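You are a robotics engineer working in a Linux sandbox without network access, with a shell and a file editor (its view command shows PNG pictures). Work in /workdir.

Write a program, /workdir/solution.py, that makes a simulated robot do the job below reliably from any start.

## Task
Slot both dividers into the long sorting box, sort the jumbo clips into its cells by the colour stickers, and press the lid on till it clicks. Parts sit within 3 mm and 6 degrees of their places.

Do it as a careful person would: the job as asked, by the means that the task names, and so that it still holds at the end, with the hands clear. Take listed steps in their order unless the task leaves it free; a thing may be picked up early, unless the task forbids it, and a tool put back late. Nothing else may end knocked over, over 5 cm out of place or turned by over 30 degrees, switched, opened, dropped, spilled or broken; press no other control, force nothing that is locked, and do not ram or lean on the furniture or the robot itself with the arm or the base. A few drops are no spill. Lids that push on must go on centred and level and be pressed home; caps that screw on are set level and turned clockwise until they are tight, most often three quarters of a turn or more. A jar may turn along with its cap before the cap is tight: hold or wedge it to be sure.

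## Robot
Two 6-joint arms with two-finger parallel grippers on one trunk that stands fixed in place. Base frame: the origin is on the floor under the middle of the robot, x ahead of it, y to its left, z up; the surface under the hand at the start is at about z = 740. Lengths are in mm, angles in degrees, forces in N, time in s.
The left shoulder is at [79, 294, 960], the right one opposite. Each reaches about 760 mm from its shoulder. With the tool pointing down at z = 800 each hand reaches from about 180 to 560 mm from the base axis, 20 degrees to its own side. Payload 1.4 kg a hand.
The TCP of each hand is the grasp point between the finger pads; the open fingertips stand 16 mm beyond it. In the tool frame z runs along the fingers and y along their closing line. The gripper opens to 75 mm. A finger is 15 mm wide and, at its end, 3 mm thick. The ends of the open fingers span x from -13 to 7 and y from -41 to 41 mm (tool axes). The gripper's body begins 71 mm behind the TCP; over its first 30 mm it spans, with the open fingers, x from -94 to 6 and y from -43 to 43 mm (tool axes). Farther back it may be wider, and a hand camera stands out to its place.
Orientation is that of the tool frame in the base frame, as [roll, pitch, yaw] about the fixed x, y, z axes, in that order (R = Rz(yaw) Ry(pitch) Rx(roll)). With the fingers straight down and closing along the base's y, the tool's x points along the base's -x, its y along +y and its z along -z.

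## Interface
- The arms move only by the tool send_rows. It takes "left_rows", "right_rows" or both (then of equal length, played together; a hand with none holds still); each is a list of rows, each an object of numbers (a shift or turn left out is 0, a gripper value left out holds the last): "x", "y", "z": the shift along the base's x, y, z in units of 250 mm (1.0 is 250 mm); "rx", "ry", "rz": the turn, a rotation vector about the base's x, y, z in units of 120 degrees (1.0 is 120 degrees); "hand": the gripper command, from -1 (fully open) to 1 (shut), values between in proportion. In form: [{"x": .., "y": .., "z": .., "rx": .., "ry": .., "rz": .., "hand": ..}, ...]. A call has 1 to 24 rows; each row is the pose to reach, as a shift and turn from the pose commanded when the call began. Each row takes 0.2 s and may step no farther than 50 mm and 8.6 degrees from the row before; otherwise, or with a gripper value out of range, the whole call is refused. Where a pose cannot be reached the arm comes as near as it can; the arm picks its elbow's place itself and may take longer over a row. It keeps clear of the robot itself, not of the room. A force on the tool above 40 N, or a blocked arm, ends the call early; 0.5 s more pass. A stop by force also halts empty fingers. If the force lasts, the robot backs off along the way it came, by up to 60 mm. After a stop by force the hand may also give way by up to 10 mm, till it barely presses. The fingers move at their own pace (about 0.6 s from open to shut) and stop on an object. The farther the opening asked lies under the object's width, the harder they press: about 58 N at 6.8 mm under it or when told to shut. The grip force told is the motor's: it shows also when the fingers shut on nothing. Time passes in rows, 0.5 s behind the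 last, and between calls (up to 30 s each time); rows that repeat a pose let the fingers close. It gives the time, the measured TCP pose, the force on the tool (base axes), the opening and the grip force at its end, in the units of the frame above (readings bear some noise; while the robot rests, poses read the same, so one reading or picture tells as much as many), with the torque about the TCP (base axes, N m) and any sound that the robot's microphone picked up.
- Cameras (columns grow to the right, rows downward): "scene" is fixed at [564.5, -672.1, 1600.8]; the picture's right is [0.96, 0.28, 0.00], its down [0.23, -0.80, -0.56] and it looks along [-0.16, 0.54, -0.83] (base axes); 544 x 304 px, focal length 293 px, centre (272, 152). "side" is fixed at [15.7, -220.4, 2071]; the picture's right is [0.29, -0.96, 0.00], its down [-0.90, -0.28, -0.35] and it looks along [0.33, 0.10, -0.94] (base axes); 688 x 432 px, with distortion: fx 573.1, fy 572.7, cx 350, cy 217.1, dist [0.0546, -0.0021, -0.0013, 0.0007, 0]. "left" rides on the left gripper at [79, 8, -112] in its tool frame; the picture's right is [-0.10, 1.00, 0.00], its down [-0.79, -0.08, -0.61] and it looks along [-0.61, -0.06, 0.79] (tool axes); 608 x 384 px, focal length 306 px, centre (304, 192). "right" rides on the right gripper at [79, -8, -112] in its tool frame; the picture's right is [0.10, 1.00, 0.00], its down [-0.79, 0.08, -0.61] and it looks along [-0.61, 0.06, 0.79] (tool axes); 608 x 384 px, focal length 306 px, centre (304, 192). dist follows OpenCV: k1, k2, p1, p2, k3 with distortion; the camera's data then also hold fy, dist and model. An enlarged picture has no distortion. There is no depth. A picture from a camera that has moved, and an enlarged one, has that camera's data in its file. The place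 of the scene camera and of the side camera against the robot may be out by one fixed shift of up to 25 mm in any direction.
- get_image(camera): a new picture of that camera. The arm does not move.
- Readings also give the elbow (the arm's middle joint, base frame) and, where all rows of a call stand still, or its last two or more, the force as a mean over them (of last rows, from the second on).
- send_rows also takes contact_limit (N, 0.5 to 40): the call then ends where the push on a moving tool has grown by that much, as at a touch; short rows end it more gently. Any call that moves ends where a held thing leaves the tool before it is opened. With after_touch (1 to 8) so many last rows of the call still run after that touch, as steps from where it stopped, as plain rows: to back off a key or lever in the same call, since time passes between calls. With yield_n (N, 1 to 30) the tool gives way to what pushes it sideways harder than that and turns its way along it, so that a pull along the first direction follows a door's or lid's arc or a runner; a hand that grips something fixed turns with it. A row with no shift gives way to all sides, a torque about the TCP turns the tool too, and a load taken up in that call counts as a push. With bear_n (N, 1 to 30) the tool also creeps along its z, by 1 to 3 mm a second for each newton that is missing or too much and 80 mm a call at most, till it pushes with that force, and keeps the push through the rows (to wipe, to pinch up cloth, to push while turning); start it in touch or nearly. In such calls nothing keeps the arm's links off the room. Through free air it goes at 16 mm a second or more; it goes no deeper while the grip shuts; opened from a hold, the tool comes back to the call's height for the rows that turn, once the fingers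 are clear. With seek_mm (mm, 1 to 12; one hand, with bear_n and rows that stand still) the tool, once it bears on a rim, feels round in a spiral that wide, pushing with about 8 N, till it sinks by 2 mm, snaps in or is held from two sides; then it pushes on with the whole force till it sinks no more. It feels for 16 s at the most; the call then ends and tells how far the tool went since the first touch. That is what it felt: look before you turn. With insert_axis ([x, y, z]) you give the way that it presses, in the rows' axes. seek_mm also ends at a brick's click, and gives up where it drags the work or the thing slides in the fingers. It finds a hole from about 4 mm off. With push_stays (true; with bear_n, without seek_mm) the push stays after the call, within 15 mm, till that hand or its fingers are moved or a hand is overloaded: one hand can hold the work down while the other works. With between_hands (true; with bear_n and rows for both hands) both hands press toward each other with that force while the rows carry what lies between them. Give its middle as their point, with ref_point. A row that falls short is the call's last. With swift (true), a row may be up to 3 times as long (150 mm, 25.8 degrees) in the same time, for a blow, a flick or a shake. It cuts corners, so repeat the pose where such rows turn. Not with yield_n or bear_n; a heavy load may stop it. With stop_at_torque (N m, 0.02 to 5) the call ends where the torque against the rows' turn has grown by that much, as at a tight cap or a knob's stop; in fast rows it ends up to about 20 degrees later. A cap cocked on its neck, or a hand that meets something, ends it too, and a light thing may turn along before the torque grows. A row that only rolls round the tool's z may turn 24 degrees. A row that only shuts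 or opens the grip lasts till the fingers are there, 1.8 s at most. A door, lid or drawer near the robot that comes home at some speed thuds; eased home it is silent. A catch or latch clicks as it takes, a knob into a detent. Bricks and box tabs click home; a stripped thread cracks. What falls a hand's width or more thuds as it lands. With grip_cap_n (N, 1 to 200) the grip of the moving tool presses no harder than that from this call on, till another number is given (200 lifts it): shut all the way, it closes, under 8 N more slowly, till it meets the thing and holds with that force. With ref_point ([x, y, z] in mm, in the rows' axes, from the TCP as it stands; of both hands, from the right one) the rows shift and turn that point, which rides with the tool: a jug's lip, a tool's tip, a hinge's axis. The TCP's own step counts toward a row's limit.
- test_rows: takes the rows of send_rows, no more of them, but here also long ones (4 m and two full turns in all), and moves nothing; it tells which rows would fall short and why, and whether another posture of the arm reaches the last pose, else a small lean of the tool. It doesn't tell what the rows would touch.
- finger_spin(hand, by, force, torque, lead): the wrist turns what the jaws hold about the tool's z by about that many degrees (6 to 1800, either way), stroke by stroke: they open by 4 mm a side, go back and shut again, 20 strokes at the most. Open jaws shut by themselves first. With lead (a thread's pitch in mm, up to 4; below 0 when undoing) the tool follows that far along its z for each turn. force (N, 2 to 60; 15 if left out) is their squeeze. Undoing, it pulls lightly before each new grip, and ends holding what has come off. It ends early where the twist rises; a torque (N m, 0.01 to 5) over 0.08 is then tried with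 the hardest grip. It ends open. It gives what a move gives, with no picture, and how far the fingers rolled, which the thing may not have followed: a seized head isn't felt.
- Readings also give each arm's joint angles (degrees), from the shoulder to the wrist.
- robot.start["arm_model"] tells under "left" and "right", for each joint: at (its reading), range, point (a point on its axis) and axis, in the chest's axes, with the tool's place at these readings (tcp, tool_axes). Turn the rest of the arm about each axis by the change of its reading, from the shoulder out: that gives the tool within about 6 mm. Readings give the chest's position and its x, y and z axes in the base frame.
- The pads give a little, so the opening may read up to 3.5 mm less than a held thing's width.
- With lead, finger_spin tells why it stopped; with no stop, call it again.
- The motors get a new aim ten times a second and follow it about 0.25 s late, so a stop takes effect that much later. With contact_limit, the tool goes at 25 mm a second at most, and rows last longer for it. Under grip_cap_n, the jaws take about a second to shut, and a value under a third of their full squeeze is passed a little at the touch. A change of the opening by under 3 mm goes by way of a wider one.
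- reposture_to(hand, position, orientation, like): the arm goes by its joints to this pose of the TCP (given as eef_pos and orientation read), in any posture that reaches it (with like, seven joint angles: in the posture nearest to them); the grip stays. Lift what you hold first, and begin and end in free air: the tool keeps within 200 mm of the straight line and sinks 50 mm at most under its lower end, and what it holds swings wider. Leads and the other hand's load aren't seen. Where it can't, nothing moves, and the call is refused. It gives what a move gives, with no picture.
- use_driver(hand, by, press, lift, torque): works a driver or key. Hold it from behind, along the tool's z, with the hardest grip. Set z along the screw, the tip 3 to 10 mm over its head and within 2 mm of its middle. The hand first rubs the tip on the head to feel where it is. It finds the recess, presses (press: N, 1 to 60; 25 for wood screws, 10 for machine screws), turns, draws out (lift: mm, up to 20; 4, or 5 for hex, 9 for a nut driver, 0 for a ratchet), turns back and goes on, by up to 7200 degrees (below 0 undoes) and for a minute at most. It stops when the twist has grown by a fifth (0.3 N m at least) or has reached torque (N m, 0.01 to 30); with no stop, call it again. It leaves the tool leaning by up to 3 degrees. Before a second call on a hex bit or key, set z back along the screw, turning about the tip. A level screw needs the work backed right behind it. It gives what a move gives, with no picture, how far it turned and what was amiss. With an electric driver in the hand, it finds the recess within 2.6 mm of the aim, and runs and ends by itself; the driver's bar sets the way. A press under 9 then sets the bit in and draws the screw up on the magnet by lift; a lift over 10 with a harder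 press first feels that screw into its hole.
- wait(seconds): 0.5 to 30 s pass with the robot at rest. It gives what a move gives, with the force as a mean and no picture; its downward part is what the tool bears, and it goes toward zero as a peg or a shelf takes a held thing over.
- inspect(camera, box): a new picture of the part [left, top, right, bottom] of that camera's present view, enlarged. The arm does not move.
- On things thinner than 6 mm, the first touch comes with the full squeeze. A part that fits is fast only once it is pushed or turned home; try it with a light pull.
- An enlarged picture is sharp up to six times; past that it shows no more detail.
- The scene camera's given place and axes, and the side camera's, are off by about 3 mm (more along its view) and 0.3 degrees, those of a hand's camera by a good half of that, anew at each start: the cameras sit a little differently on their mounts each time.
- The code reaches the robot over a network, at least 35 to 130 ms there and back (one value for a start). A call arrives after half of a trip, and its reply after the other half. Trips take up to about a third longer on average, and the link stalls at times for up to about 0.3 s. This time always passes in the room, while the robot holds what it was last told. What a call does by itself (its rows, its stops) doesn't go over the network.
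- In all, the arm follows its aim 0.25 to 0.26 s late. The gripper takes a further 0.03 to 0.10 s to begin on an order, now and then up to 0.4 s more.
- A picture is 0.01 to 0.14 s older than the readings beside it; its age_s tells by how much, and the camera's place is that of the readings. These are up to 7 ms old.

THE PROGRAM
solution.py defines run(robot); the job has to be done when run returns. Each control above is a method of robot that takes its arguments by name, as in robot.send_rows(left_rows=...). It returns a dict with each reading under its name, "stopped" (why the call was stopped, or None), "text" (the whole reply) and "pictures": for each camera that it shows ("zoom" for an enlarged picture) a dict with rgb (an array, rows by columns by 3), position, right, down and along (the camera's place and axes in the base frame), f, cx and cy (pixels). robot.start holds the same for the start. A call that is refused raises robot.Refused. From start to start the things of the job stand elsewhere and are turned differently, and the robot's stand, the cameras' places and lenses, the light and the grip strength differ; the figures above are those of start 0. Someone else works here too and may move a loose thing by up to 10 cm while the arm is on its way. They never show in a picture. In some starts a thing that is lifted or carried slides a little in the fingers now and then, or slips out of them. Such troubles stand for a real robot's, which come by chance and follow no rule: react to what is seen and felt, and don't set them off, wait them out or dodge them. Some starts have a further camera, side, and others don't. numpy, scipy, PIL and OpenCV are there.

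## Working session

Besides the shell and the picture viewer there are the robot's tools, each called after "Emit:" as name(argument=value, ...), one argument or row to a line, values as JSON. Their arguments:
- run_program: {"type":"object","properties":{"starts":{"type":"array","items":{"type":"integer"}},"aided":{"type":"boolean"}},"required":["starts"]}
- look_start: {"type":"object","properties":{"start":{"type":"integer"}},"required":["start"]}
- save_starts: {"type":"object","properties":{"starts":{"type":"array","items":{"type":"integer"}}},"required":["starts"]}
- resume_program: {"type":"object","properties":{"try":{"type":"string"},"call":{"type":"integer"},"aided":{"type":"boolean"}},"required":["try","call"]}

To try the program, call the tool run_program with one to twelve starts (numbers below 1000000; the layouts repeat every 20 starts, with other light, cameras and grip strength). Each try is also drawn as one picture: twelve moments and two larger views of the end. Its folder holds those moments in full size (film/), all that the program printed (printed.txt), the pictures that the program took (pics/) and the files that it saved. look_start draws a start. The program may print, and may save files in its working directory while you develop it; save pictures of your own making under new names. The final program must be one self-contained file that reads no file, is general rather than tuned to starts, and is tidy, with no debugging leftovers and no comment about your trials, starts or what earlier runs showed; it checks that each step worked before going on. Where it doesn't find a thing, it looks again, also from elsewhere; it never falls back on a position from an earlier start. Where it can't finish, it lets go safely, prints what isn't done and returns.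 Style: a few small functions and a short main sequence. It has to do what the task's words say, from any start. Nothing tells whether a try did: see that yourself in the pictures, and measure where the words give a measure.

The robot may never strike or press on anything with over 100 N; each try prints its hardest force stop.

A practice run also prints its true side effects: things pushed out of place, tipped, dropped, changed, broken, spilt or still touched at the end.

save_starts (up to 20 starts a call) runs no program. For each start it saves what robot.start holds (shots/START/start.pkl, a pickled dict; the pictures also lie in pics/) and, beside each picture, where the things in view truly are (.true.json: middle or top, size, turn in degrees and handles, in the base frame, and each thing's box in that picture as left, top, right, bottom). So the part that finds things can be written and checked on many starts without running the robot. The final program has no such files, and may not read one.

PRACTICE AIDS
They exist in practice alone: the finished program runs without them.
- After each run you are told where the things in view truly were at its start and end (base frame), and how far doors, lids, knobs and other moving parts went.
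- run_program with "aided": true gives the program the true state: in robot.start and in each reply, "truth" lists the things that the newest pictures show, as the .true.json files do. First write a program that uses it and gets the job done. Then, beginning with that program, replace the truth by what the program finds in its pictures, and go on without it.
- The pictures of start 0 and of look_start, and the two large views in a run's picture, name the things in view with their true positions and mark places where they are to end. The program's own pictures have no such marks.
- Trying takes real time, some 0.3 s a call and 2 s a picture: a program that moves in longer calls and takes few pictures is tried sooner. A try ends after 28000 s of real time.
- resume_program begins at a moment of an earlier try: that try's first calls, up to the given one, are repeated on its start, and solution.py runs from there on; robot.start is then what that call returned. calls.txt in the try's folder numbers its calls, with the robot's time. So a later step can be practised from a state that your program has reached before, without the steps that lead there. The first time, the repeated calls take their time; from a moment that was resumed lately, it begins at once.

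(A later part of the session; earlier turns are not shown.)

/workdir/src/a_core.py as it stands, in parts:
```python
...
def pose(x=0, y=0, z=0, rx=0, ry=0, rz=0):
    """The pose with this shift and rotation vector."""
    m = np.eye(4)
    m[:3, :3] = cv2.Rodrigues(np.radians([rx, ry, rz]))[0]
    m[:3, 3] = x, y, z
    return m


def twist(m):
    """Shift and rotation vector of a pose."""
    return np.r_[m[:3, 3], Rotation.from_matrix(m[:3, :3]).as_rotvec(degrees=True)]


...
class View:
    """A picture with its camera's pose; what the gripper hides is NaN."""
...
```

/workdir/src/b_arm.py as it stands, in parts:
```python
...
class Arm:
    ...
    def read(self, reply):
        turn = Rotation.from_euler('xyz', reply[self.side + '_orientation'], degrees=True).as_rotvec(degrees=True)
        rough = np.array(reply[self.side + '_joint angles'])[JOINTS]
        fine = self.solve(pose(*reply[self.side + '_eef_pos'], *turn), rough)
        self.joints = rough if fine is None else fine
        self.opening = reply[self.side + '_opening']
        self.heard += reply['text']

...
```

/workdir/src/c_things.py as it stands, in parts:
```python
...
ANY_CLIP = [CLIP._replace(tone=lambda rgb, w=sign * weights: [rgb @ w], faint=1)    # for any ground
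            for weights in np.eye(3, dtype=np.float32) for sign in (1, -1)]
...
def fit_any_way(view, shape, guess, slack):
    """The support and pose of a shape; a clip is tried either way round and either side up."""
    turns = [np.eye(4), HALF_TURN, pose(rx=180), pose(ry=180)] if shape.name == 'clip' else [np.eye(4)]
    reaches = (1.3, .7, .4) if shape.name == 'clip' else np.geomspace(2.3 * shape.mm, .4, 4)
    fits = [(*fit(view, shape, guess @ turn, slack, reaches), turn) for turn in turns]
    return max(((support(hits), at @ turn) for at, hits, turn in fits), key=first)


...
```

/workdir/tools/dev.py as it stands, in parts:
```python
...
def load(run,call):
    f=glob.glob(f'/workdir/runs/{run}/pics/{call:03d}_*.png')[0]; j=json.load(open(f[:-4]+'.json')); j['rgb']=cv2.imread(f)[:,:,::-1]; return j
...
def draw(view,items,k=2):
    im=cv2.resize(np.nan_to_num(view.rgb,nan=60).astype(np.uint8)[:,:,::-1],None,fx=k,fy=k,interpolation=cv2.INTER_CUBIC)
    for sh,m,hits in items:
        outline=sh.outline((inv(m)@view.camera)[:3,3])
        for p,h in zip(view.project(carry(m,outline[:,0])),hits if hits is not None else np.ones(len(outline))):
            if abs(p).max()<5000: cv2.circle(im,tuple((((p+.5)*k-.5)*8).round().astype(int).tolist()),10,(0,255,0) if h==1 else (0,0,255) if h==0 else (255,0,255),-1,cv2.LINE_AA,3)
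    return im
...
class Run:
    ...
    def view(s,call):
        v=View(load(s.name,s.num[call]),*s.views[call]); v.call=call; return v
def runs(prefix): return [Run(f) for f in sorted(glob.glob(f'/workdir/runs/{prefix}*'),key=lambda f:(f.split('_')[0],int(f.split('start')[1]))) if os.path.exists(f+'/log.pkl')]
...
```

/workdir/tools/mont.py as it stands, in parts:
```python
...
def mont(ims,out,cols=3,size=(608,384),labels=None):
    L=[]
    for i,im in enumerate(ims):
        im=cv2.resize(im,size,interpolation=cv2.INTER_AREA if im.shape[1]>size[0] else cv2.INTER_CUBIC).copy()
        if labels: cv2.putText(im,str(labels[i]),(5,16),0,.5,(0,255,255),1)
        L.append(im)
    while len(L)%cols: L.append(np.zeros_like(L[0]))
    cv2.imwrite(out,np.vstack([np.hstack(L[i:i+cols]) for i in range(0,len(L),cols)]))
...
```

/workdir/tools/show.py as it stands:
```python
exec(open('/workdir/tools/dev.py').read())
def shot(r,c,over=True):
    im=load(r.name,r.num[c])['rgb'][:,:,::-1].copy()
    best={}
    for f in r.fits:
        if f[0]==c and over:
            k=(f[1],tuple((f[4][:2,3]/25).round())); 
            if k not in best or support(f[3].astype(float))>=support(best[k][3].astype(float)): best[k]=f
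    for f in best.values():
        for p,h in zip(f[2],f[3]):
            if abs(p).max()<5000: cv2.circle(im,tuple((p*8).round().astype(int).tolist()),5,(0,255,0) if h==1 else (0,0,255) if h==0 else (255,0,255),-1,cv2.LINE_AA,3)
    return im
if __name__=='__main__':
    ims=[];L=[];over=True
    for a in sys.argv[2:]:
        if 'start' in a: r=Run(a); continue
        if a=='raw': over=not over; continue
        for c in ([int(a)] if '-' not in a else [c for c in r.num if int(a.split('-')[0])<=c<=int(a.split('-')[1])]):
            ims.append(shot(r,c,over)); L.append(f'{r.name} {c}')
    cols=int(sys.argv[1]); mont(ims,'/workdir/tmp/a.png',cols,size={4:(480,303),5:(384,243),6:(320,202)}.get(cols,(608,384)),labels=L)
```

```bash
cd /workdir; for d in runs/013_start7 runs/013_start16; do echo $d; grep -v -E "see |miss|calibrated" $d/dbg.txt | cut -c1-200; done
```

```text
runs/013_start7
[26] find box 0.85 [ 361.69 -235.35  739.65    1.88    1.36   24.48]
[41] find box 0.82 [ 355.04 -272.36  764.32   -2.81   -1.34   21.63]
[51] turns [2.25 1.3 ] [ 367.05 -234.32  741.3     0.      0.     24.88]
[56] find block 0.82 [ 298.26 -404.93  752.29    0.03    0.8   115.83]
[58] standing 0.96
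[65] took 46.10
[79] FEET [-0.06  0.41 12.01 -0.06  0.4  12.18]
[85] SEATED 0.79 0.29 [-0.07  0.3   0.12  0.4   0.01  0.08]
[87] find block 0.81 [ 296.01 -404.03  751.29    0.39    0.47  115.45]
[89] standing 0.96
[96] took 46.10
[112] FEET [ 0.27  0.25 11.4   0.3   0.25 11.38]
[118] SEATED 0.57 1.44 [-0.06 -0.13  1.29 -0.36  0.1  -0.03]
[118] clips [(2, 430.0, -43.0), (3, 382.0, -45.0), (3, 289.0, 41.0), (1, 338.0, -46.0), (0, 294.0, -45.0), (4, 380.0, 39.0), (2, 336.0, 39.0), (4, 473.0, -46.0), (1, 426.0, 38.0), (0, 474.0, 40.0)]
[120] CLIP 3 [1.   0.53 0.37] right [  0. -12.   0.]
[127] took 10.50
[138] released 13.10 [-0.04  0.73 -0.41  0.06  0.29 -0.05]
[144] CLIP 1 [0.54 0.76 1.  ] right [  0. -12.   0.]
[149] took 10.10
[158] released 12.70 [-0.53  0.56 -2.48 -0.04  0.21 -0.32]
[164] CLIP 2 [1.   0.98 0.89] right [  0. -12.   0.]
[169] took 9.50
[180] released 13.30 [-0.59  0.99 -0.74 -0.04  0.19  0.07]
[186] CLIP 0 [0.5 1.  0.4] right [  0. -12.   0.]
[191] took 0.50
[191] TROUBLE the fingers are 0.5 mm apart, not 11
[195] CLIP 4 [1.   0.87 0.17] right [  0. -12.   0.]
[200] took 10.30
[211] released 13.50 [-1.27  0.54 -1.01 -0.1   0.27  0.12]
[217] CLIP 4 [1.   0.92 0.28] right [  0. -12.   0.]
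[226] took 10.10
[235] released 13.00 [-0.95 -0.4  -0.22  0.1   0.34 -0.24]
[241] CLIP 2 [1.   1.   0.93] right [  0. -12.   0.]
[246] took 9.40
[259] released 13.40 [-0.45  0.14 -0.79 -0.11  0.19  0.09]
[265] CLIP 1 [0.55 0.75 1.  ] right [  0. -12.   0.]
[272] took 9.80
[285] released 13.10 [ 0.26  0.75 -0.49 -0.05  0.02  0.13]
[291] CLIP 3 [1.   0.42 0.23] right [  0. -12.   0.]
[300] took 9.90
[309] released 14.10 [-0.46 -0.38 -1.59 -0.06  0.17 -0.15]
[315] CLIP 0 [0.46 1.   0.34] right [  0. -20.   0.]
[324] took 9.60
[339] released 14.00 [ 0.03  0.3  -0.85 -0.12  0.01  0.01]
[363] clips []
[363] TROUBLE no arm reaches the clips that are left
[365] clips []
[385] clips []
[385] TROUBLE no arm reaches the clips that are left
[389] find lid 0.96 [ 384.22 -420.52  748.35    0.06    0.88   91.41]
[397] took 54.40
[411] down [-0.28  0.16 -3.98 -0.03  0.18  0.04]
[413] down [ 0.23  0.01 -7.66 -0.    0.19  0.01]
[415] down [ 0.26  0.01 -7.81  0.01  0.12  0.  ]
[418] TRUE [('ing box', [367.0, -242.0, 750.0], 24.0, 0, [740.0, 761.0]), ('box lid', [366.0, -242.0, 759.0], -156.0, 0, [755.0, 764.0])]
[420] TRUE [('ing box', [367.0, -242.0, 750.0], 24.0, 0, [740.0, 761.0]), ('box lid', [366.0, -242.0, 759.0], -156.0, 0, [755.0, 764.0])]
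[422] [ 365.83 -234.59  780.81] [-2.1, 0.0, 0.4]
[423] [ 366.24 -234.88  779.72] [-1.2, -0.4, 8.3]
[424] SOUND heard: snap
[424] [ 366.26 -235.18  778.22] [-3.3, -0.2, 13.2]
[425] [ 366.36 -235.17  777.73] [-3.0, -1.8, 20.4]
[426] [ 366.66 -234.86  777.42] [-3.8, -0.8, 25.4]
[427] [ 365.6  -235.7   774.41] [-3.6, -0.1, 31.7]
[430] TRUE [('ing box', [367.0, -242.0, 750.0], 24.0, 0, [740.0, 761.0]), ('box lid', [367.0, -242.0, 758.0], -156.0, 0, [754.0, 763.0])]
runs/013_start16
[26] find box 0.84 [ 462.43 -142.41  737.91   -0.97    1.61 -105.91]
[40] find box 0.71 [ 468.4  -150.28  748.2    -0.82   -0.46 -104.14]
[50] turns [0.77 0.6 ] [ 471.45 -139.37  741.3    -0.     -0.   -105.57]
[54] find block 0.88 [ 498.86 -331.79  751.97    0.23    0.12   97.18]
[56] standing 0.97
[63] took 46.20
[75] FEET [-0.31  0.15 13.69  0.12  0.14 13.81]
[81] SEATED 0.76 -0.96 [ 0.03 -0.34 -1.11 -0.35 -0.85 -0.03]
[83] find block 0.82 [ 498.89 -332.69  752.08   -0.14    0.01   96.54]
[85] standing 0.97
[90] took 46.20
[108] FEET [ 0.66 -0.25 13.91  0.53 -0.25 13.9 ]
[114] SEATED 0.81 -0.63 [ 0.02 -0.18 -0.81 -0.44 -0.6  -0.23]
[114] clips [(0, 386.0, 41.0), (1, 430.0, 52.0), (1, 495.0, 153.0), (4, 451.0, 142.0), (3, 361.0, 122.0), (0, 542.0, 167.0), (2, 406.0, 134.0), (3, 470.0, 61.0), (2, 516.0, 76.0), (4, 558.0, 84.0)]
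[116] CLIP 1 [0.46 0.65 1.  ] right [  0. -12.   0.]
[123] took 10.50
[132] released 13.40 [ 1.12 -0.53 -1.72 -0.27  0.17  0.01]
[138] CLIP 0 [0.44 1.   0.39] right [  0. -12.   0.]
[145] took 9.90
[156] released 13.80 [ 0.59 -0.16 -0.89  0.12  0.09 -0.24]
[162] CLIP 3 [1.   0.44 0.3 ] right [  0. -20.   0.]
[171] took 10.10
[182] released 14.40 [ 0.88 -0.12 -1.4  -0.12  0.26 -0.08]
[188] CLIP 2 [1.   0.97 0.92] right [ -7.84 -27.95   1.95]
[195] took 10.30
[197] STOPPED stopped in row 8 (right hand): the held thing left the tool; the commanded pose is now the measured one
[197] TROUBLE the right arm was stopped: stopped in row 8 (right hand): the held thing left the tool; the commanded pose is now the measured one
[201] CLIP 2 [1.   0.96 0.92] right [  0. -28.   0.]
[212] took 10.00
[214] STOPPED stopped in row 8 (right hand): the held thing left the tool; the commanded pose is now the measured one
[214] TROUBLE the right arm was stopped: stopped in row 8 (right hand): the held thing left the tool; the commanded pose is now the measured one
[218] CLIP 3 [1.   0.39 0.22] right [  0. -12.   0.]
[225] took 10.30
[236] released 13.40 [-0.69  0.02 -4.18  0.18  0.17 -0.38]
[242] CLIP 4 [1.   0.9  0.29] right [ 7.9  21.96  1.54]
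[247] took 10.10
[256] released 13.10 [ 0.71 -0.62 -1.27 -0.15  0.06 -0.05]
[264] CLIP 1 [0.68 0.81 1.  ] left [  7.92 -19.97  -1.4 ]
[269] took 10.20
[282] released 13.80 [ 0.69  2.74  5.68  0.58 -0.29 -0.13]
[289] CLIP 0 [0.46 1.   0.41] left [ 0. 12.  0.]
[302] took 10.40
[313] released 13.70 [ 0.44  1.02  0.54  0.07  0.25 -0.16]
[320] CLIP 4 [1.   0.95 0.62] left [  0. -20.   0.]
[329] took 9.60
[340] CLIP 4 [1.   0.9  0.19] right [  0. -12.   0.]
[349] took 10.40
[351] STOPPED stopped in row 3 (right hand): the held thing left the tool; the commanded pose is now the measured one
[351] TROUBLE the right arm was stopped: stopped in row 3 (right hand): the held thing left the tool; the commanded pose is now the measured one
[373] clips [(2, 480.0, -41.0), (2, 518.0, -68.0), (4, 432.0, 60.0)]
[375] CLIP 2 [1.   0.94 0.9 ] right [  0. -12.   0.]
[382] took 10.00
[393] released 13.90 [-0.22  0.41  1.46  0.07  0.09  0.1 ]
[399] CLIP 2 [1.   0.95 0.92] right [  0. -12.   0.]
[406] took 10.00
[415] released 14.20 [ 0.74 -0.37 -1.85  0.38  0.26 -0.01]
[421] CLIP 4 [1.   0.92 0.2 ] right [  0. -12.   0.]
[426] took 9.70
[437] released 14.00 [ 0.22  1.61 -0.61 -0.09  0.15 -0.28]
[443] find lid 0.91 [ 471.93 -458.24  748.34   -0.16    0.46  177.93]
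[451] took 54.70
[467] down [-0.05 -0.24 -3.38 -0.14  0.25  0.03]
[469] down [ 0.22 -0.41 -7.34 -0.07  0.27  0.02]
[471] down [ 0.26 -0.41 -7.74 -0.03  0.22 -0.  ]
[472] SOUND heard: snap
[474] TRUE [('ing box', [436.0, -144.0, 750.0], -108.0, 0, [740.0, 761.0]), ('box lid', [437.0, -144.0, 759.0], 72.0, 0, [755.0, 764.0])]
[476] TRUE [('ing box', [436.0, -144.0, 750.0], -108.0, 0, [740.0, 761.0]), ('box lid', [437.0, -144.0, 759.0], 72.0, 0, [755.0, 764.0])]
[478] [ 439.01 -141.57  781.32] [-1.4, -0.9, 2.0]
[479] [ 439.01 -141.27  780.52] [-1.1, 0.2, 6.5]
[480] [ 439.21 -141.66  780.23] [-3.1, 0.2, 10.2]
[481] [ 439.41 -141.75  779.74] [-5.8, -0.5, 13.4]
[482] [ 439.82 -141.94  779.25] [-6.6, -0.2, 19.0]
[483] [ 439.82 -141.84  778.55] [-6.2, -1.5, 24.7]
[484] [ 439.92 -141.61  778.25] [-6.0, -0.5, 27.2]
[485] [ 439.63 -141.81  776.31] [-6.8, -0.3, 30.6]
[488] TRUE [('ing box', [438.0, -145.0, 750.0], -108.0, 0, [740.0, 761.0]), ('box lid', [438.0, -144.0, 759.0], 72.0, 0, [755.0, 764.0])]
```

```bash
cd /workdir && grep -v -E "see |miss|calibrated" runs/013_start12/dbg.txt | cut -c1-200 | (head -52; echo ...; tail -22)
```

```text
[26] find box 0.83 [ 406.84 -121.52  739.89   -1.72    1.91  -28.48]
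[40] find box 0.86 [ 409.5  -122.18  748.     -2.65    0.15  -27.84]
[50] turns [2.4  1.23] [417.69 -97.33 741.3    0.     0.   -27.49]
[54] find block 0.90 [ 336.95 -238.22  753.31    0.32    0.56  122.93]
[56] standing 0.98
[63] took 46.20
[75] FEET [ 0.17  0.58 11.23  0.35  0.58 11.23]
[81] SEATED 0.66 0.17 [-0.01  0.03 -0.26 -1.03  0.05  0.07]
[83] find block 0.87 [ 334.14 -236.53  753.37    0.34    0.69  122.69]
[85] standing 0.92
[92] took 46.70
[106] FEET [-0.11  0.2  11.91  0.04  0.2  11.88]
[112] SEATED 0.97 0.15 [-0.02 -0.07 -0.26  0.98 -0.46  0.06]
[112] clips [(0, 305.0, 114.0), (0, 495.0, 160.0), (1, 447.0, 166.0), (2, 361.0, 184.0), (4, 402.0, 175.0), (3, 314.0, 195.0), (3, 389.0, 93.0), (2, 434.0, 83.0), (4, 476.0, 74.0)]
[114] CLIP 2 [1.   0.91 0.78] right [  0. -20.   0.]
[119] took 10.20
[130] released 13.40 [ 0.9   0.52  0.23  0.03  0.05 -0.06]
[136] CLIP 4 [1.   0.84 0.09] right [  0. -20.   0.]
[145] took 9.90
[146] TROUBLE the right arm fell short
[150] CLIP 3 [1.   0.44 0.26] right [  0. -12.   0.]
[155] took 10.10
[166] released 13.40 [ 0.17  0.15 -1.12  0.28  0.95  0.41]
[172] CLIP 0 [0.45 1.   0.32] right [  0. -12.   0.]
[177] took 10.00
[188] released 13.00 [-0.09  0.9   0.11  0.01  0.17  0.02]
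[194] CLIP 1 [0.52 0.71 1.  ] right [ -7.84 -27.95   1.95]
[201] took 9.90
[212] released 14.00 [-0.68 -0.77 -1.23 -0.25  0.16  0.13]
[218] CLIP 4 [1.   0.86 0.14] right [  0. -28.   0.]
[223] took 9.30
[236] released 13.20 [-1.2  -1.28 -3.4  -0.23 -0.06 -0.06]
[242] CLIP 2 [1.   0.92 0.79] right [  0. -28.   0.]
[247] took 10.20
[258] released 13.80 [ 0.32  0.46 -1.02 -0.46 -0.22 -0.1 ]
[264] CLIP 3 [1.   0.38 0.19] right [  0. -20.   0.]
[269] took 10.30
[280] released 13.50 [ 0.15  1.3  -0.85  0.27 -0.42 -0.23]
[288] TROUBLE the clip is not where it was
[312] clips [(0, 496.0, 159.0)]
[316] TROUBLE the clip is not where it was
[340] clips [(0, 495.0, 159.0), (4, 473.0, 73.0)]
[342] CLIP 4 [1.   0.84 0.11] right [  0. -20.   0.]
[347] took 10.20
[358] released 13.20 [-0.83  0.72 -1.91 -0.35  0.04  0.23]
[366] TROUBLE the clip is not where it was
[390] clips [(0, 495.0, 159.0)]
[394] TROUBLE the clip is not where it was
[418] clips [(0, 496.0, 159.0)]
[422] TROUBLE the clip is not where it was
[446] clips [(0, 495.0, 158.0)]
[450] TROUBLE the clip is not where it was
...
[1632] TROUBLE the clip is not where it was
[1656] clips [(0, 495.0, 158.0)]
[1660] TROUBLE the clip is not where it was
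[1684] clips [(0, 495.0, 159.0)]
[1688] TROUBLE the clip is not where it was
[1690] TROUBLE only 0 clips are sorted
[1696] find lid 0.83 [ 418.19 -382.52  746.32   -0.32    0.36   13.07]
[1704] took 54.30
[1724] down [ 0.1   0.4  -2.3   0.14  0.16  0.05]
[1726] down [ 0.15  0.34 -7.64 -0.17  0.12  0.01]
[1728] down [ 0.2   0.32 -7.75 -0.14  0.05  0.04]
[1729] SOUND heard: snap
[1731] TRUE [('ing box', [395.0, -129.0, 750.0], -29.0, 0, [740.0, 761.0]), ('box lid', [395.0, -129.0, 759.0], -29.0, 0, [755.0, 764.0])]
[1733] TRUE [('ing box', [395.0, -129.0, 750.0], -29.0, 0, [740.0, 761.0]), ('box lid', [395.0, -129.0, 759.0], -29.0, 0, [755.0, 764.0])]
[1735] [ 398.26 -115.01  778.65] [-2.3, -0.1, 2.0]
[1736] [ 398.14 -114.5   777.85] [0.2, -0.7, 6.5]
[1737] [ 398.25 -114.7   777.56] [-3.0, -1.5, 11.1]
[1738] [ 398.01 -114.02  777.13] [-3.2, -1.8, 17.1]
[1739] [ 397.89 -113.54  776.81] [-3.9, -2.9, 21.8]
[1740] [ 398.11 -113.99  776.16] [-3.5, -3.4, 27.0]
[1741] [ 397.26 -113.44  774.66] [-3.4, -3.8, 31.3]
[1744] TRUE [('ing box', [395.0, -128.0, 750.0], -29.0, 0, [740.0, 761.0]), ('box lid', [395.0, -128.0, 759.0], -29.0, 0, [755.0, 764.0])]
```

View /workdir/runs/013_start16/film.png

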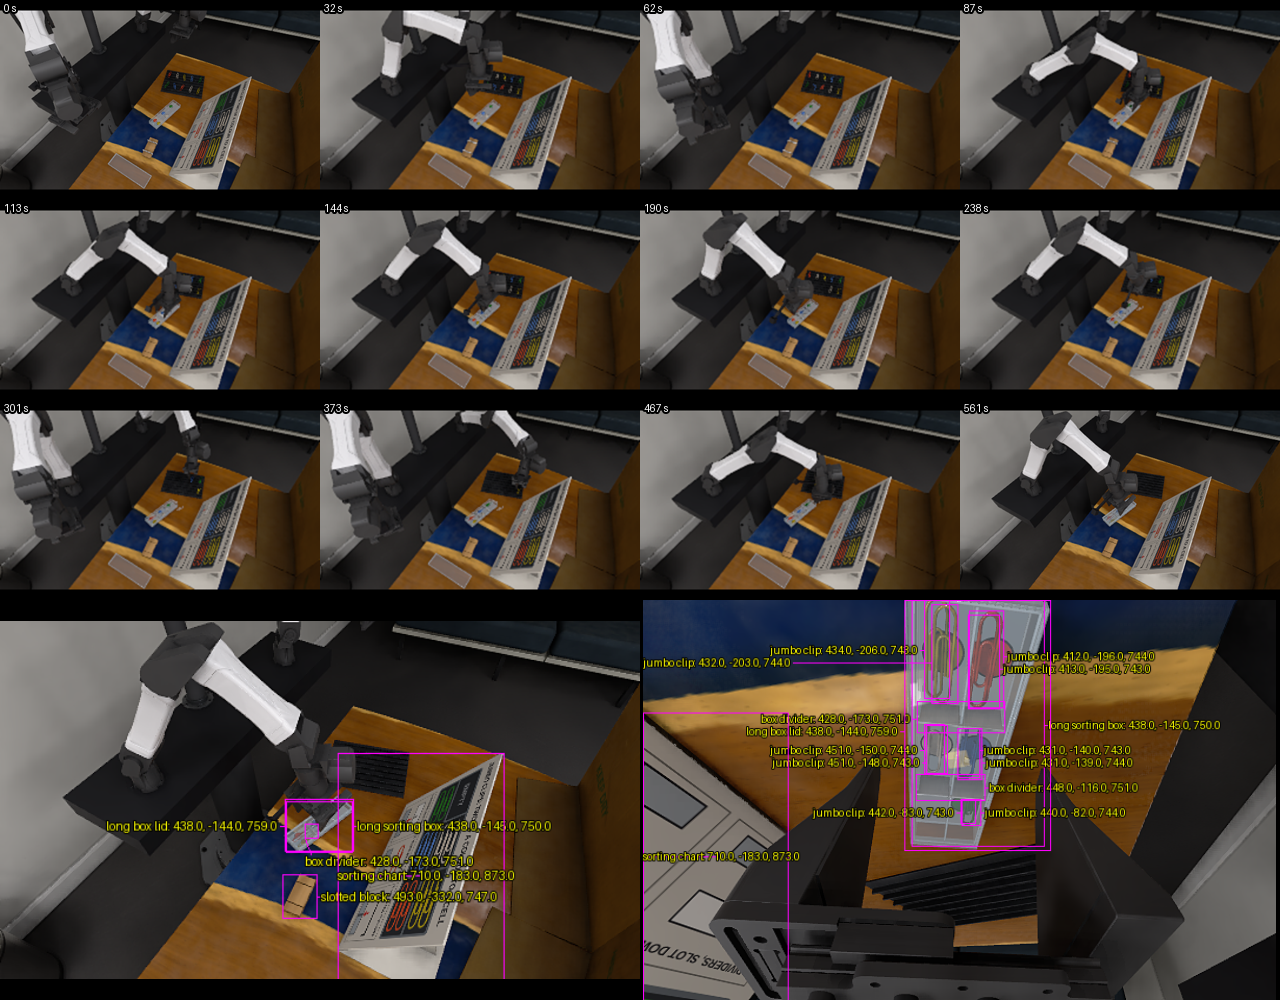

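```bash
cd /workdir && cat > tmp/q.py <<'E'
exec(open('/workdir/tools/dev.py').read())
for r in runs('013'):
    last=None; print(r.name)
    for i,(n,k,rep) in enumerate(r.log):
        T=rep.get('truth')
        if not T: continue
        T=T['things'] if isinstance(T,dict) else T
        for t in T:
            if t['name']=='long sorting box':
                c=np.r_[t['centre'],t['yaw']]
                if last is None or abs(c-last).max()>1.5: print(' ',i,n,c,t['tilt'],end=';'); last=c
    print()
    print([t for t in T if 'lid' in t['name']])
r=Run('013_start16')
print(r.log[472][2]['text'][:900]); print(r.log[197][2]['text'][:300])
E
python tmp/q.py
```

```text
013_start7
  0 start [ 367. -241.  750.   25.] 0;  80 send_rows [ 367. -243.  750.   26.] 0;  113 send_rows [ 369. -245.  750.   24.] 0;  180 send_rows [ 368. -243.  750.   24.] 0;  340 send_rows [ 366. -242.  750.   24.] 0;
[{'name': 'long box lid', 'centre': [367.0, -242.0, 758.0], 'size': [184.0, 55.0, 9.0], 'yaw': -156.0, 'tilt': 0, 'foot_top_z': [754.0, 763.0]}]
013_start12
  0 start [ 414. -110.  750.  -27.] 0;  131 send_rows [ 411. -112.  750.  -26.] 0;  167 send_rows [ 410. -114.  750.  -27.] 0;  189 send_rows [ 408. -115.  750.  -26.] 0;  213 send_rows [ 404. -120.  750.  -26.] 0;  237 send_rows [ 401. -123.  750.  -28.] 0;  259 send_rows [ 398. -126.  750.  -27.] 0;  359 send_rows [ 395. -129.  750.  -29.] 0;
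[{'name': 'long box lid', 'centre': [395.0, -128.0, 759.0], 'size': [184.0, 55.0, 9.0], 'yaw': -29.0, 'tilt': 0, 'foot_top_z': [755.0, 764.0]}]
013_start16
  0 start [ 468. -142.  750. -104.] 0;  76 send_rows [ 465. -141.  750. -104.] 0;  110 send_rows [ 463. -141.  750. -105.] 0;  133 send_rows [ 459. -141.  750. -105.] 0;  157 send_rows [ 457. -141.  750. -103.] 0;  183 send_rows [ 454. -142.  750. -105.] 0;  237 send_rows [ 452. -142.  750. -106.] 0;  257 send_rows [ 449. -142.  750. -108.] 0;  377 send_rows [ 446. -141.  750. -106.] 0;  394 send_rows [ 444. -141.  750. -106.] 0;  401 send_rows [ 443. -144.  750. -106.] 0;  416 send_rows [ 440. -144.  750. -106.] 0;  438 send_rows [ 436. -144.  750. -108.] 0;  486 send_rows [ 438. -145.  750. -108.] 0;
[{'name': 'long box lid', 'centre': [438.0, -144.0, 759.0], 'size': [184.0, 55.0, 9.0], 'yaw': 72.0, 'tilt': 0, 'foot_top_z': [755.0, 764.0]}]
t: 541.6
left_eef_pos: [253.2, 472.7, 950.3]
left_orientation: [-179.7, 1.2, -148.3]
left_wrist_force: [-0.8, 0.2, -0.2]
left_mean force: [-0.13, 0.26, 0.2]
left_ft_torque: [-0.01, 0.0, 0.02]
left_opening: 18.0
left_grasp_force: 0.1
left_joint angles: [-40.6, 6.0, 0.0, 104.8, 68.1, 89.5, -8.9]
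left_elbow: [95.0, 331.7, 1222.3]
right_eef_pos: [424.9, -178.6, 767.6]
right_orientation: [178.5, 13.7, -110.1]
right_wrist_force: [-0.9, -0.1, 2.4]
right_mean force: [0.03, -0.34, 2.81]
right_ft_torque: [0.0, 0.07, -0.02]
right_opening: 65.8
right_grasp_force: 0.0
right_joint angles: [18.4, 37.9, 0.0, 103.9, 30.8, 78.4, -50.9]
right_elbow: [233.6, -240.4, 1170.4]
right joints allow a turn about the tool's z of: [180.0, -60.0]
chest position: [-0.0, 0.0, 959.9]
chest axes: [[1.0, 0.0, 0.0], [0.0, 1.0, 0.0], [0.0, 0.0, 1.0]]
heard: snap
t: 216.7
left_eef_pos: [253.5, 474.4, 952.6]
left_orientation: [179.9, 2.1, -148.6]
left_wrist_force: [-0.1, 0.5, -0.1]
left_ft_torque: [-0.01, 0.0, 0.0]
left_opening: 75.0
left_grasp_force: 0.0
left_joint angles: [-40.6, 5.3, 0.0, 104.9, 67.6, 89.8, -9.2]
left_elbow: [95.6, 328.3, 1225.2]
right_eef
```

```bash
cd /workdir && cat > tmp/q.py <<'E'
exec(open('/workdir/tools/dev.py').read())
r=Run('013_start12')
for c in (143,144,145,146,147):
    n,k,rep=r.log[c]; print(c,n,rep['right_eef_pos'],rep['right_joint angles'],rep['right_wrist_force'],rep['text'].split('\n')[-1][:150], len(k.get('right_rows',[])))
T=r.log[1744][2]['truth']; print(type(T), T.keys() if isinstance(T,dict) else T[0])
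print([ (k) for k in r.log[1744][2].keys()][-8:])
print(os.listdir('runs/013_start7/pics')[-3:])
E
python tmp/q.py; grep -E "^\[(18[4-9]|19[01])\]" runs/013_start7/dbg.txt; grep -E "^\[(28[4-9]|13[5-9]|14[0-6])\]" runs/013_start12/dbg.txt; python tools/show.py 3 013_start7 186 190 013_start12 288 raw 2 4 8
```

```text
[186] see clip 0.83 [ 1.75  2.61  0.06 -0.03 -0.22  0.33] 751.06
[186] CLIP 0 [0.5 1.  0.4] right [  0. -12.   0.]
[187] see clip 0.91 [-0.84 -0.03  1.   -0.02 -0.16  0.07] 752.06
[189] see clip 0.91 [-0.25 -0.41  0.09 -0.01 -0.07 -0.02] 752.15
[189] miss [-0.3   0.14 10.32]
[191] took 0.50
[191] TROUBLE the fingers are 0.5 mm apart, not 11
[136] see clip 0.89 [ 7.72  4.78 -2.32  0.02  0.22  1.03] 748.68
[136] CLIP 4 [1.   0.84 0.09] right [  0. -20.   0.]
[137] see clip 0.97 [ 0.55 -0.03 -0.71 -0.05 -0.03  0.15] 747.97
[139] see clip 0.96 [ 1.21  0.28  0.3  -0.04 -0.16 -0.23] 748.27
[139] miss [ 1.81  1.59 10.19]
[141] see clip 0.96 [-0.29 -0.28 -0.09 -0.1  -0.18 -0.08] 748.18
[141] miss [-2.47  0.48 11.17]
[143] see clip 0.97 [ 0.37  0.16  0.5  -0.09 -0.25  0.04] 748.69
[143] miss [-0.41 -0.84 10.64]
[145] took 9.90
[146] TROUBLE the right arm fell short
[288] see clip 0.45 [-9.32  2.19  0.21 -0.01 -0.04 -4.2 ] 751.21
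[288] TROUBLE the clip is not where it wasTraceback (most recent call last):
  File "/workdir/tmp/q.py", line 4, in <module>
    n,k,rep=r.log[c]; print(c,n,rep['right_eef_pos'],rep['right_joint angles'],rep['right_wrist_force'],rep['text'].split('\n')[-1][:150], len(k.get('right_rows',[])))
                                ~~~^^^^^^^^^^^^^^^^^
KeyError: 'right_eef_pos'
Traceback (most recent call last):
  File "/workdir/tools/show.py", line 19, in <module>
    ims.append(shot(r,c,over)); L.append(f'{r.name} {c}')
               ~~~~^^^^^^^^^^
  File "/workdir/tools/show.py", line 3, in shot
    im=load(r.name,r.num[c])['rgb'][:,:,::-1].copy()
                   ~~~~~^^^
KeyError: 190
```

View /workdir/tmp/a.png

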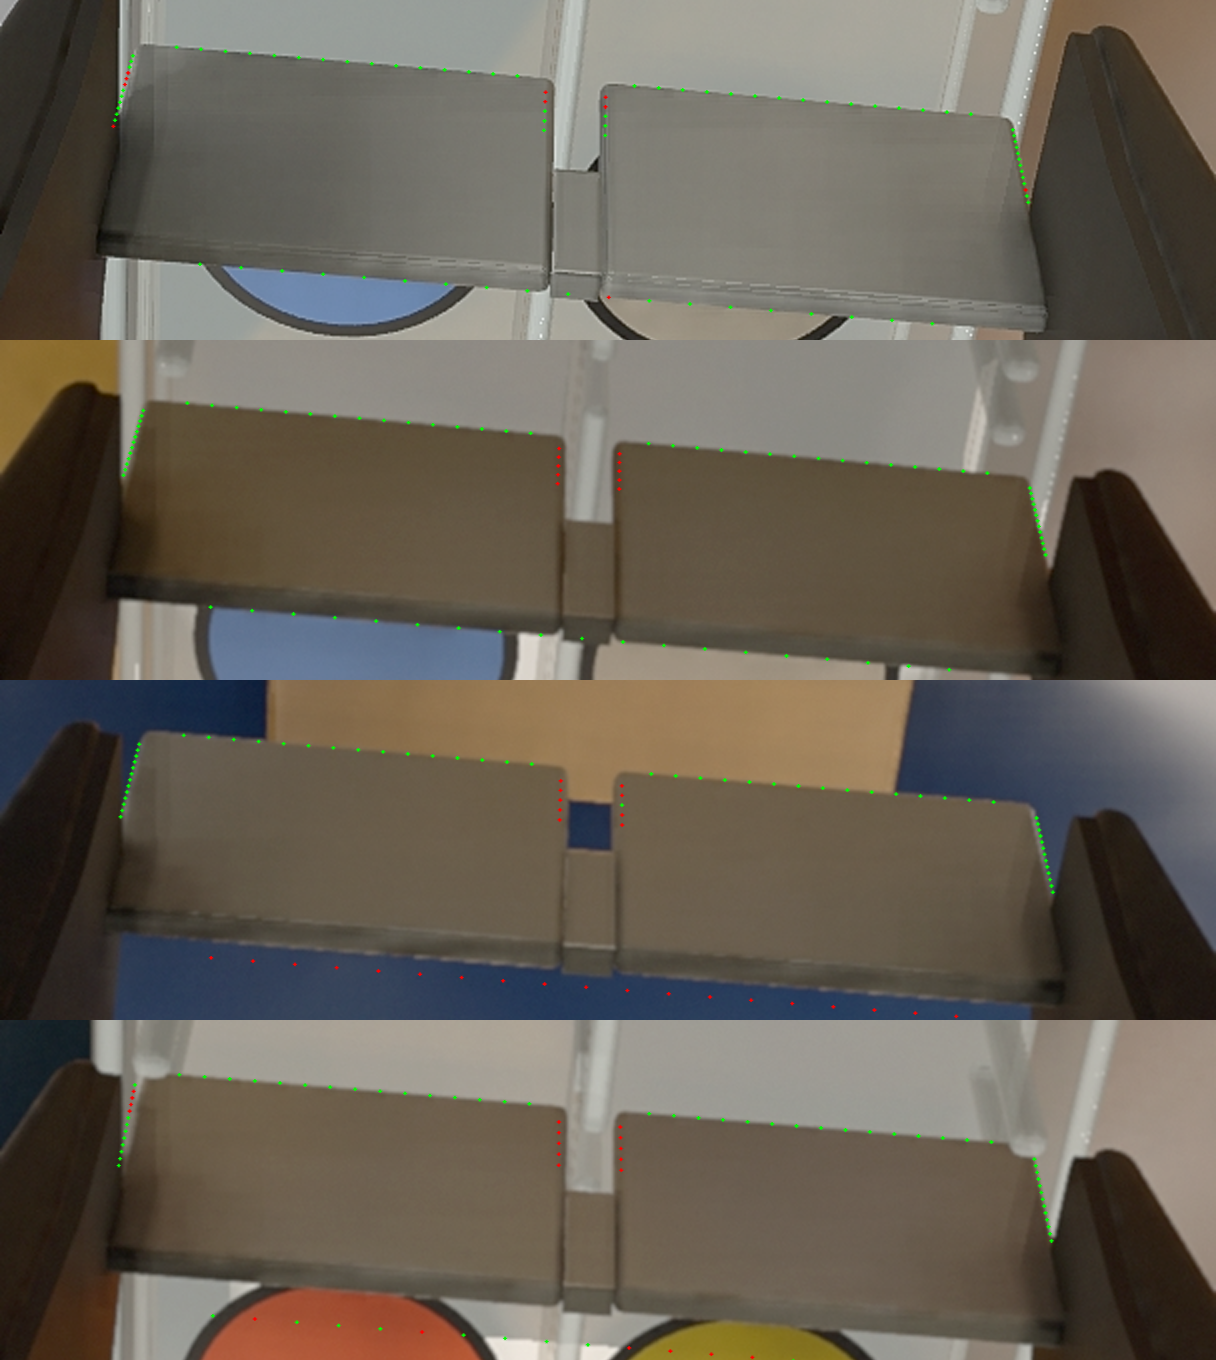

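```bash
cd /workdir && cat > tmp/q.py <<'E'
exec(open('/workdir/tools/dev.py').read())
r=Run('013_start12')
for c in (142,144,145,146,147):
    n,k,rep=r.log[c]; print(c,n,rep['right_eef_pos'],rep['right_joint angles'],rep['right_wrist_force'],rep['text'].split('\n')[-1][:150], len(k.get('right_rows',[])))
print(r.log[146][1])
T=r.log[1744][2]['truth']; print(type(T), T.keys() if isinstance(T,dict) else T[0])
r=Run('013_start7')
for c in (188,190,191,192):
    n,k,rep=r.log[c]; print(c,n,rep['right_eef_pos'],rep['right_opening'],rep['right_wrist_force'],[t for t in rep['truth'] if abs(t['centre'][0]-299)<5 and abs(t['centre'][1]+51)<9])
E
python tmp/q.py; rm tmp/a.png; python tools/show.py 3 013_start7 186 189 013_start12 288 raw 4 6 8
```

```text
142 send_rows [479.0, 58.3, 770.7] [39.6, 74.1, 0.0, 33.9, 56.7, 80.1, -26.3] [0.3, 0.8, -0.1] chest axes: [[1.0, 0.0, 0.0], [0.0, 1.0, 0.0], [0.0, 0.0, 1.0]] 7
144 send_rows [479.2, 58.6, 761.2] [39.6, 74.6, 0.0, 35.0, 54.9, 80.1, -26.3] [-2.0, -2.0, 1.9] chest axes: [[1.0, 0.0, 0.0], [0.0, 1.0, 0.0], [0.0, 0.0, 1.0]] 4
145 send_rows [477.1, 58.9, 761.0] [39.7, 74.4, 0.0, 35.5, 54.9, 79.9, -26.0] [-0.7, -0.4, 2.7] chest axes: [[1.0, 0.0, 0.0001], [0.0, 1.0, 0.0], [-0.0001, 0.0, 1.0]] 1
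146 send_rows [480.1, 61.6, 807.3] [39.7, 76.2, 0.0, 21.4, 66.8, 79.9, -25.9] [4.8, 3.9, -1.5] chest axes: [[1.0, 0.0, 0.0], [0.0, 1.0, 0.0], [0.0, 0.0, 1.0]] 6
147 send_rows [479.3, 61.1, 806.1] [39.7, 76.2, 0.0, 21.6, 66.8, 79.9, -25.9] [4.7, 3.4, -1.0] chest axes: [[1.0, 0.0, 0.0], [0.0, 1.0, 0.0], [0.0, 0.0, 1.0]] 1
{'right_rows': [{'x': 0.004710366483350299, 'y': 0.004820624585140251, 'z': 0.043332503681707296, 'rx': 0.001966386492535012, 'ry': -0.0012309023438241463, 'rz': 0.00023039554669477378}, {'x': 0.00840090137948482, 'y': 0.008791783773601309, 'z': 0.08666500736341459, 'rx': 0.003931614166562147, 'ry': -0.002463160240783092, 'rz': 0.0004640832597463742}, {'x': 0.011068455516874109, 'y': 0.011911700566705805, 'z': 0.1299975110451219, 'rx': 0.005895675095599188, 'ry': -0.0036967757297588734, 'rz': 0.0007010607811435462}, {'x': 0.012711134407649751, 'y': 0.014179641775664152, 'z': 0.17333001472682918, 'rx': 0.007858561351996828, 'ry': -0.004931750844249428, 'rz': 0.0009413257543868584}, {'x': 0.013328300951510982, 'y': 0.015595918543854566, 'z': 0.21666251840853648, 'rx': 0.009820265006857978, 'ry': -0.006168087612380055, 'rz': 0.0011848758244744502}, {'x': 0.012920576542495383, 'y': 0.01616188554202347, 'z': 0.2599950220902438, 'rx': 0.011780778129961532, 'ry': -0.007405788056916799, 'rz': 0.0014317086378890236}]}
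<class 'list'> {'name': 'long sorting box', 'centre': [395.0, -128.0, 750.0], 'size': [180.0, 51.0, 21.0], 'yaw': -29.0, 'tilt': 0, 'foot_top_z': [740.0, 761.0]}
188 send_rows [296.3, -52.7, 774.2] 21.6 [-0.1, 0.0, 1.6] [{'name': 'jumbo clip', 'centre': [299.0, -51.0, 751.0], 'size': [50.0, 11.0, 2.0], 'yaw': 76.0, 'tilt': 0, 'foot_top_z': [750.0, 752.0]}]
190 send_rows [296.4, -52.2, 765.4] 21.6 [-0.1, 0.7, 2.9] [{'name': 'jumbo clip', 'centre': [299.0, -51.0, 751.0], 'size': [50.0, 11.0, 2.0], 'yaw': 76.0, 'tilt': 0, 'foot_top_z': [750.0, 752.0]}]
191 send_rows [296.1, -52.1, 764.9] 0.5 [-2.0, -2.3, 4.1] [{'name': 'jumbo clip', 'centre': [299.0, -51.0, 755.0], 'size': [50.0, 11.0, 2.0], 'yaw': 76.0, 'tilt': 91, 'foot_top_z': [750.0, 761.0]}]
192 send_rows [296.9, -51.8, 805.9] 0.5 [3.1, 1.8, -2.1] [{'name': 'jumbo clip', 'centre': [299.0, -50.0, 796.0], 'size': [50.0, 11.0, 2.0], 'yaw': 76.0, 'tilt': 91, 'foot_top_z': [790.0, 801.0]}]Traceback (most recent call last):
  File "/workdir/tools/show.py", line 19, in <module>
    ims.append(shot(r,c,over)); L.append(f'{r.name} {c}')
               ~~~~^^^^^^^^^^
  File "/workdir/tools/show.py", line 3, in shot
    im=load(r.name,r.num[c])['rgb'][:,:,::-1].copy()
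                   ~~~~~^^^
KeyError: 4
```

View /workdir/tmp/a.png

```text
The path /workdir/tmp/a.png does not exist. Please provide a valid path.
```

```bash
cd /workdir && cat > tmp/q.py <<'E'
exec(open('/workdir/tools/dev.py').read())
ims=[];L=[]
for r in runs('013'):
    for n in r.notes:
        if n[1]=='clipheld':
            v=r.view(n[0]); v=View(load(r.name,r.num[n[0]]),v.camera); 
            vm=r.view(n[0])
            best=max(((*fit_any_way(vm,sh,g,(4,.5,3,4,6,1)),i) for i,sh in enumerate(ANY_CLIP) for g in [n[2]@pose(x,0,z) for x in(-2,2) for z in (-2,0,2)]),key=first)
            print(r.name,n[0],n[3],round(best[0],2),best[2],twist(inv(n[2])@best[1]))
            ims.append(draw(v,[],1)); L.append(f'{r.name} {n[0]}')
mont(ims[::2][:16],'tmp/a.png',4,size=(480,303),labels=L[::2])
r=Run('013_start16')
for c in (195,196,197,212,213,214,349,350,351):
    n,k,rep=r.log[c]; print(c,len(k['right_rows']),rep['t'],rep['right_eef_pos'],rep['right_opening'],rep['right_grasp_force'],[(t['centre'],t['tilt']) for t in rep['truth'] if 'clip' in t['name'] and norm(np.array(t['centre'][:2])-rep['right_eef_pos'][:2])<25])
E
python tmp/q.py
```

```text
013_start7 131 3 0.89 3 [ 1.43  0.17 -1.52 -9.58 -1.19 -0.3 ]
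013_start7 153 1 0.91 1 [ 2.2   0.09 -4.81 -2.12 -1.7   0.3 ]
013_start7 173 2 0.66 0 [-2.49 -0.07  2.45 -0.32  3.   -1.4 ]
013_start7 204 4 0.85 5 [ 1.94  0.07 -0.39  0.36 -1.41 -0.7 ]
013_start7 230 4 0.83 5 [ 1.04  0.02 -1.57 -1.69 -1.87 -0.04]
013_start7 250 2 0.61 5 [ 2.51  0.46 -1.47 -0.29 -1.62 -0.21]
013_start7 276 1 0.87 1 [ 2.14  0.17  0.72  2.77 -1.68  0.15]
013_start7 304 3 0.91 3 [ 0.21  0.05 -1.41 -1.14 -2.44 -0.08]
013_start7 328 0 0.88 5 [ 1.39  0.03  0.19 -5.95 -0.71 -0.05]
013_start12 123 2 0.66 4 [ 5.18  0.1  -4.53 -3.49 -0.8  -0.11]
013_start12 159 3 0.83 5 [ 0.85  0.03 -1.56 -0.37  0.16 -0.36]
013_start12 181 0 0.87 1 [ 0.24  0.09 -1.44 -2.   -0.19 -0.09]
013_start12 205 1 0.7 3 [ 0.04 -0.28  1.   -0.68  2.05 -0.07]
013_start12 227 4 0.67 5 [-1.04  0.16  2.36 -0.08 -0.18 -0.5 ]
013_start12 251 2 0.67 1 [-0.7   0.02 -0.84 -0.44 -0.4  -0.38]
013_start12 273 3 0.83 5 [ 2.22  0.13 -1.76  0.98 -1.1   0.49]
013_start12 351 4 0.78 2 [ 1.32 -0.22 -3.06  0.15 -0.04  0.27]
013_start16 127 1 0.91 1 [ 0.64  0.19 -3.69  0.27 -1.23 -0.13]
013_start16 149 0 0.97 1 [ 0.29  0.19 -3.08 -0.48 -0.65 -0.1 ]
013_start16 175 3 0.97 3 [ 1.99  0.19 -2.73  0.22 -0.74 -0.24]
013_start16 229 3 0.92 5 [ 2.32  0.18 -3.83 -2.74 -1.89 -0.01]
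013_start16 251 4 0.75 5 [ 1.12  0.42 -4.14 -1.44  0.27 -0.08]
013_start16 273 1 0.73 1 [-1.37 -0.04 -1.91 -4.35  2.46  0.69]
013_start16 306 0 0.73 1 [ 0.83 -0.12 -2.8  -2.07 -0.17  0.35]
013_start16 386 2 0.74 0 [-2.11 -0.36 -3.   -1.77  0.42 -0.07]
013_start16 410 2 0.59 0 [-2.13 -0.46 -2.61 -0.5  -5.52 -0.63]
013_start16 430 4 0.96 5 [ 2.17  0.13 -3.97 -2.38 -0.69  0.15]
195 1 212.9 [511.1, 69.3, 764.2] 10.3 9.6 [([514.0, 74.0, 751.0], 5)]
196 6 214.7 [514.1, 71.3, 806.4] 10.2 9.0 [([517.0, 76.0, 792.0], 5)]
197 8 216.7 [502.9, -90.6, 810.2] 0.0 38.8 []
212 1 233.9 [407.3, 127.5, 764.5] 10.0 11.4 [([409.0, 132.0, 753.0], 14)]
213 6 235.7 [409.8, 130.5, 803.6] 10.0 11.2 [([411.0, 136.0, 791.0], 13)]
214 9 237.8 [478.1, -45.3, 807.3] 0.0 0.0 [([479.0, -41.0, 741.0], 180)]
349 1 410.5 [433.3, 56.0, 767.2] 10.4 9.9 [([434.0, 62.0, 753.0], 10)]
350 6 412.3 [435.8, 55.6, 803.8] 10.4 8.9 [([435.0, 63.0, 788.0], 10)]
351 9 413.3 [445.1, 42.2, 810.6] 0.6 0.0 [([428.0, 57.0, 751.0], 180)]
```

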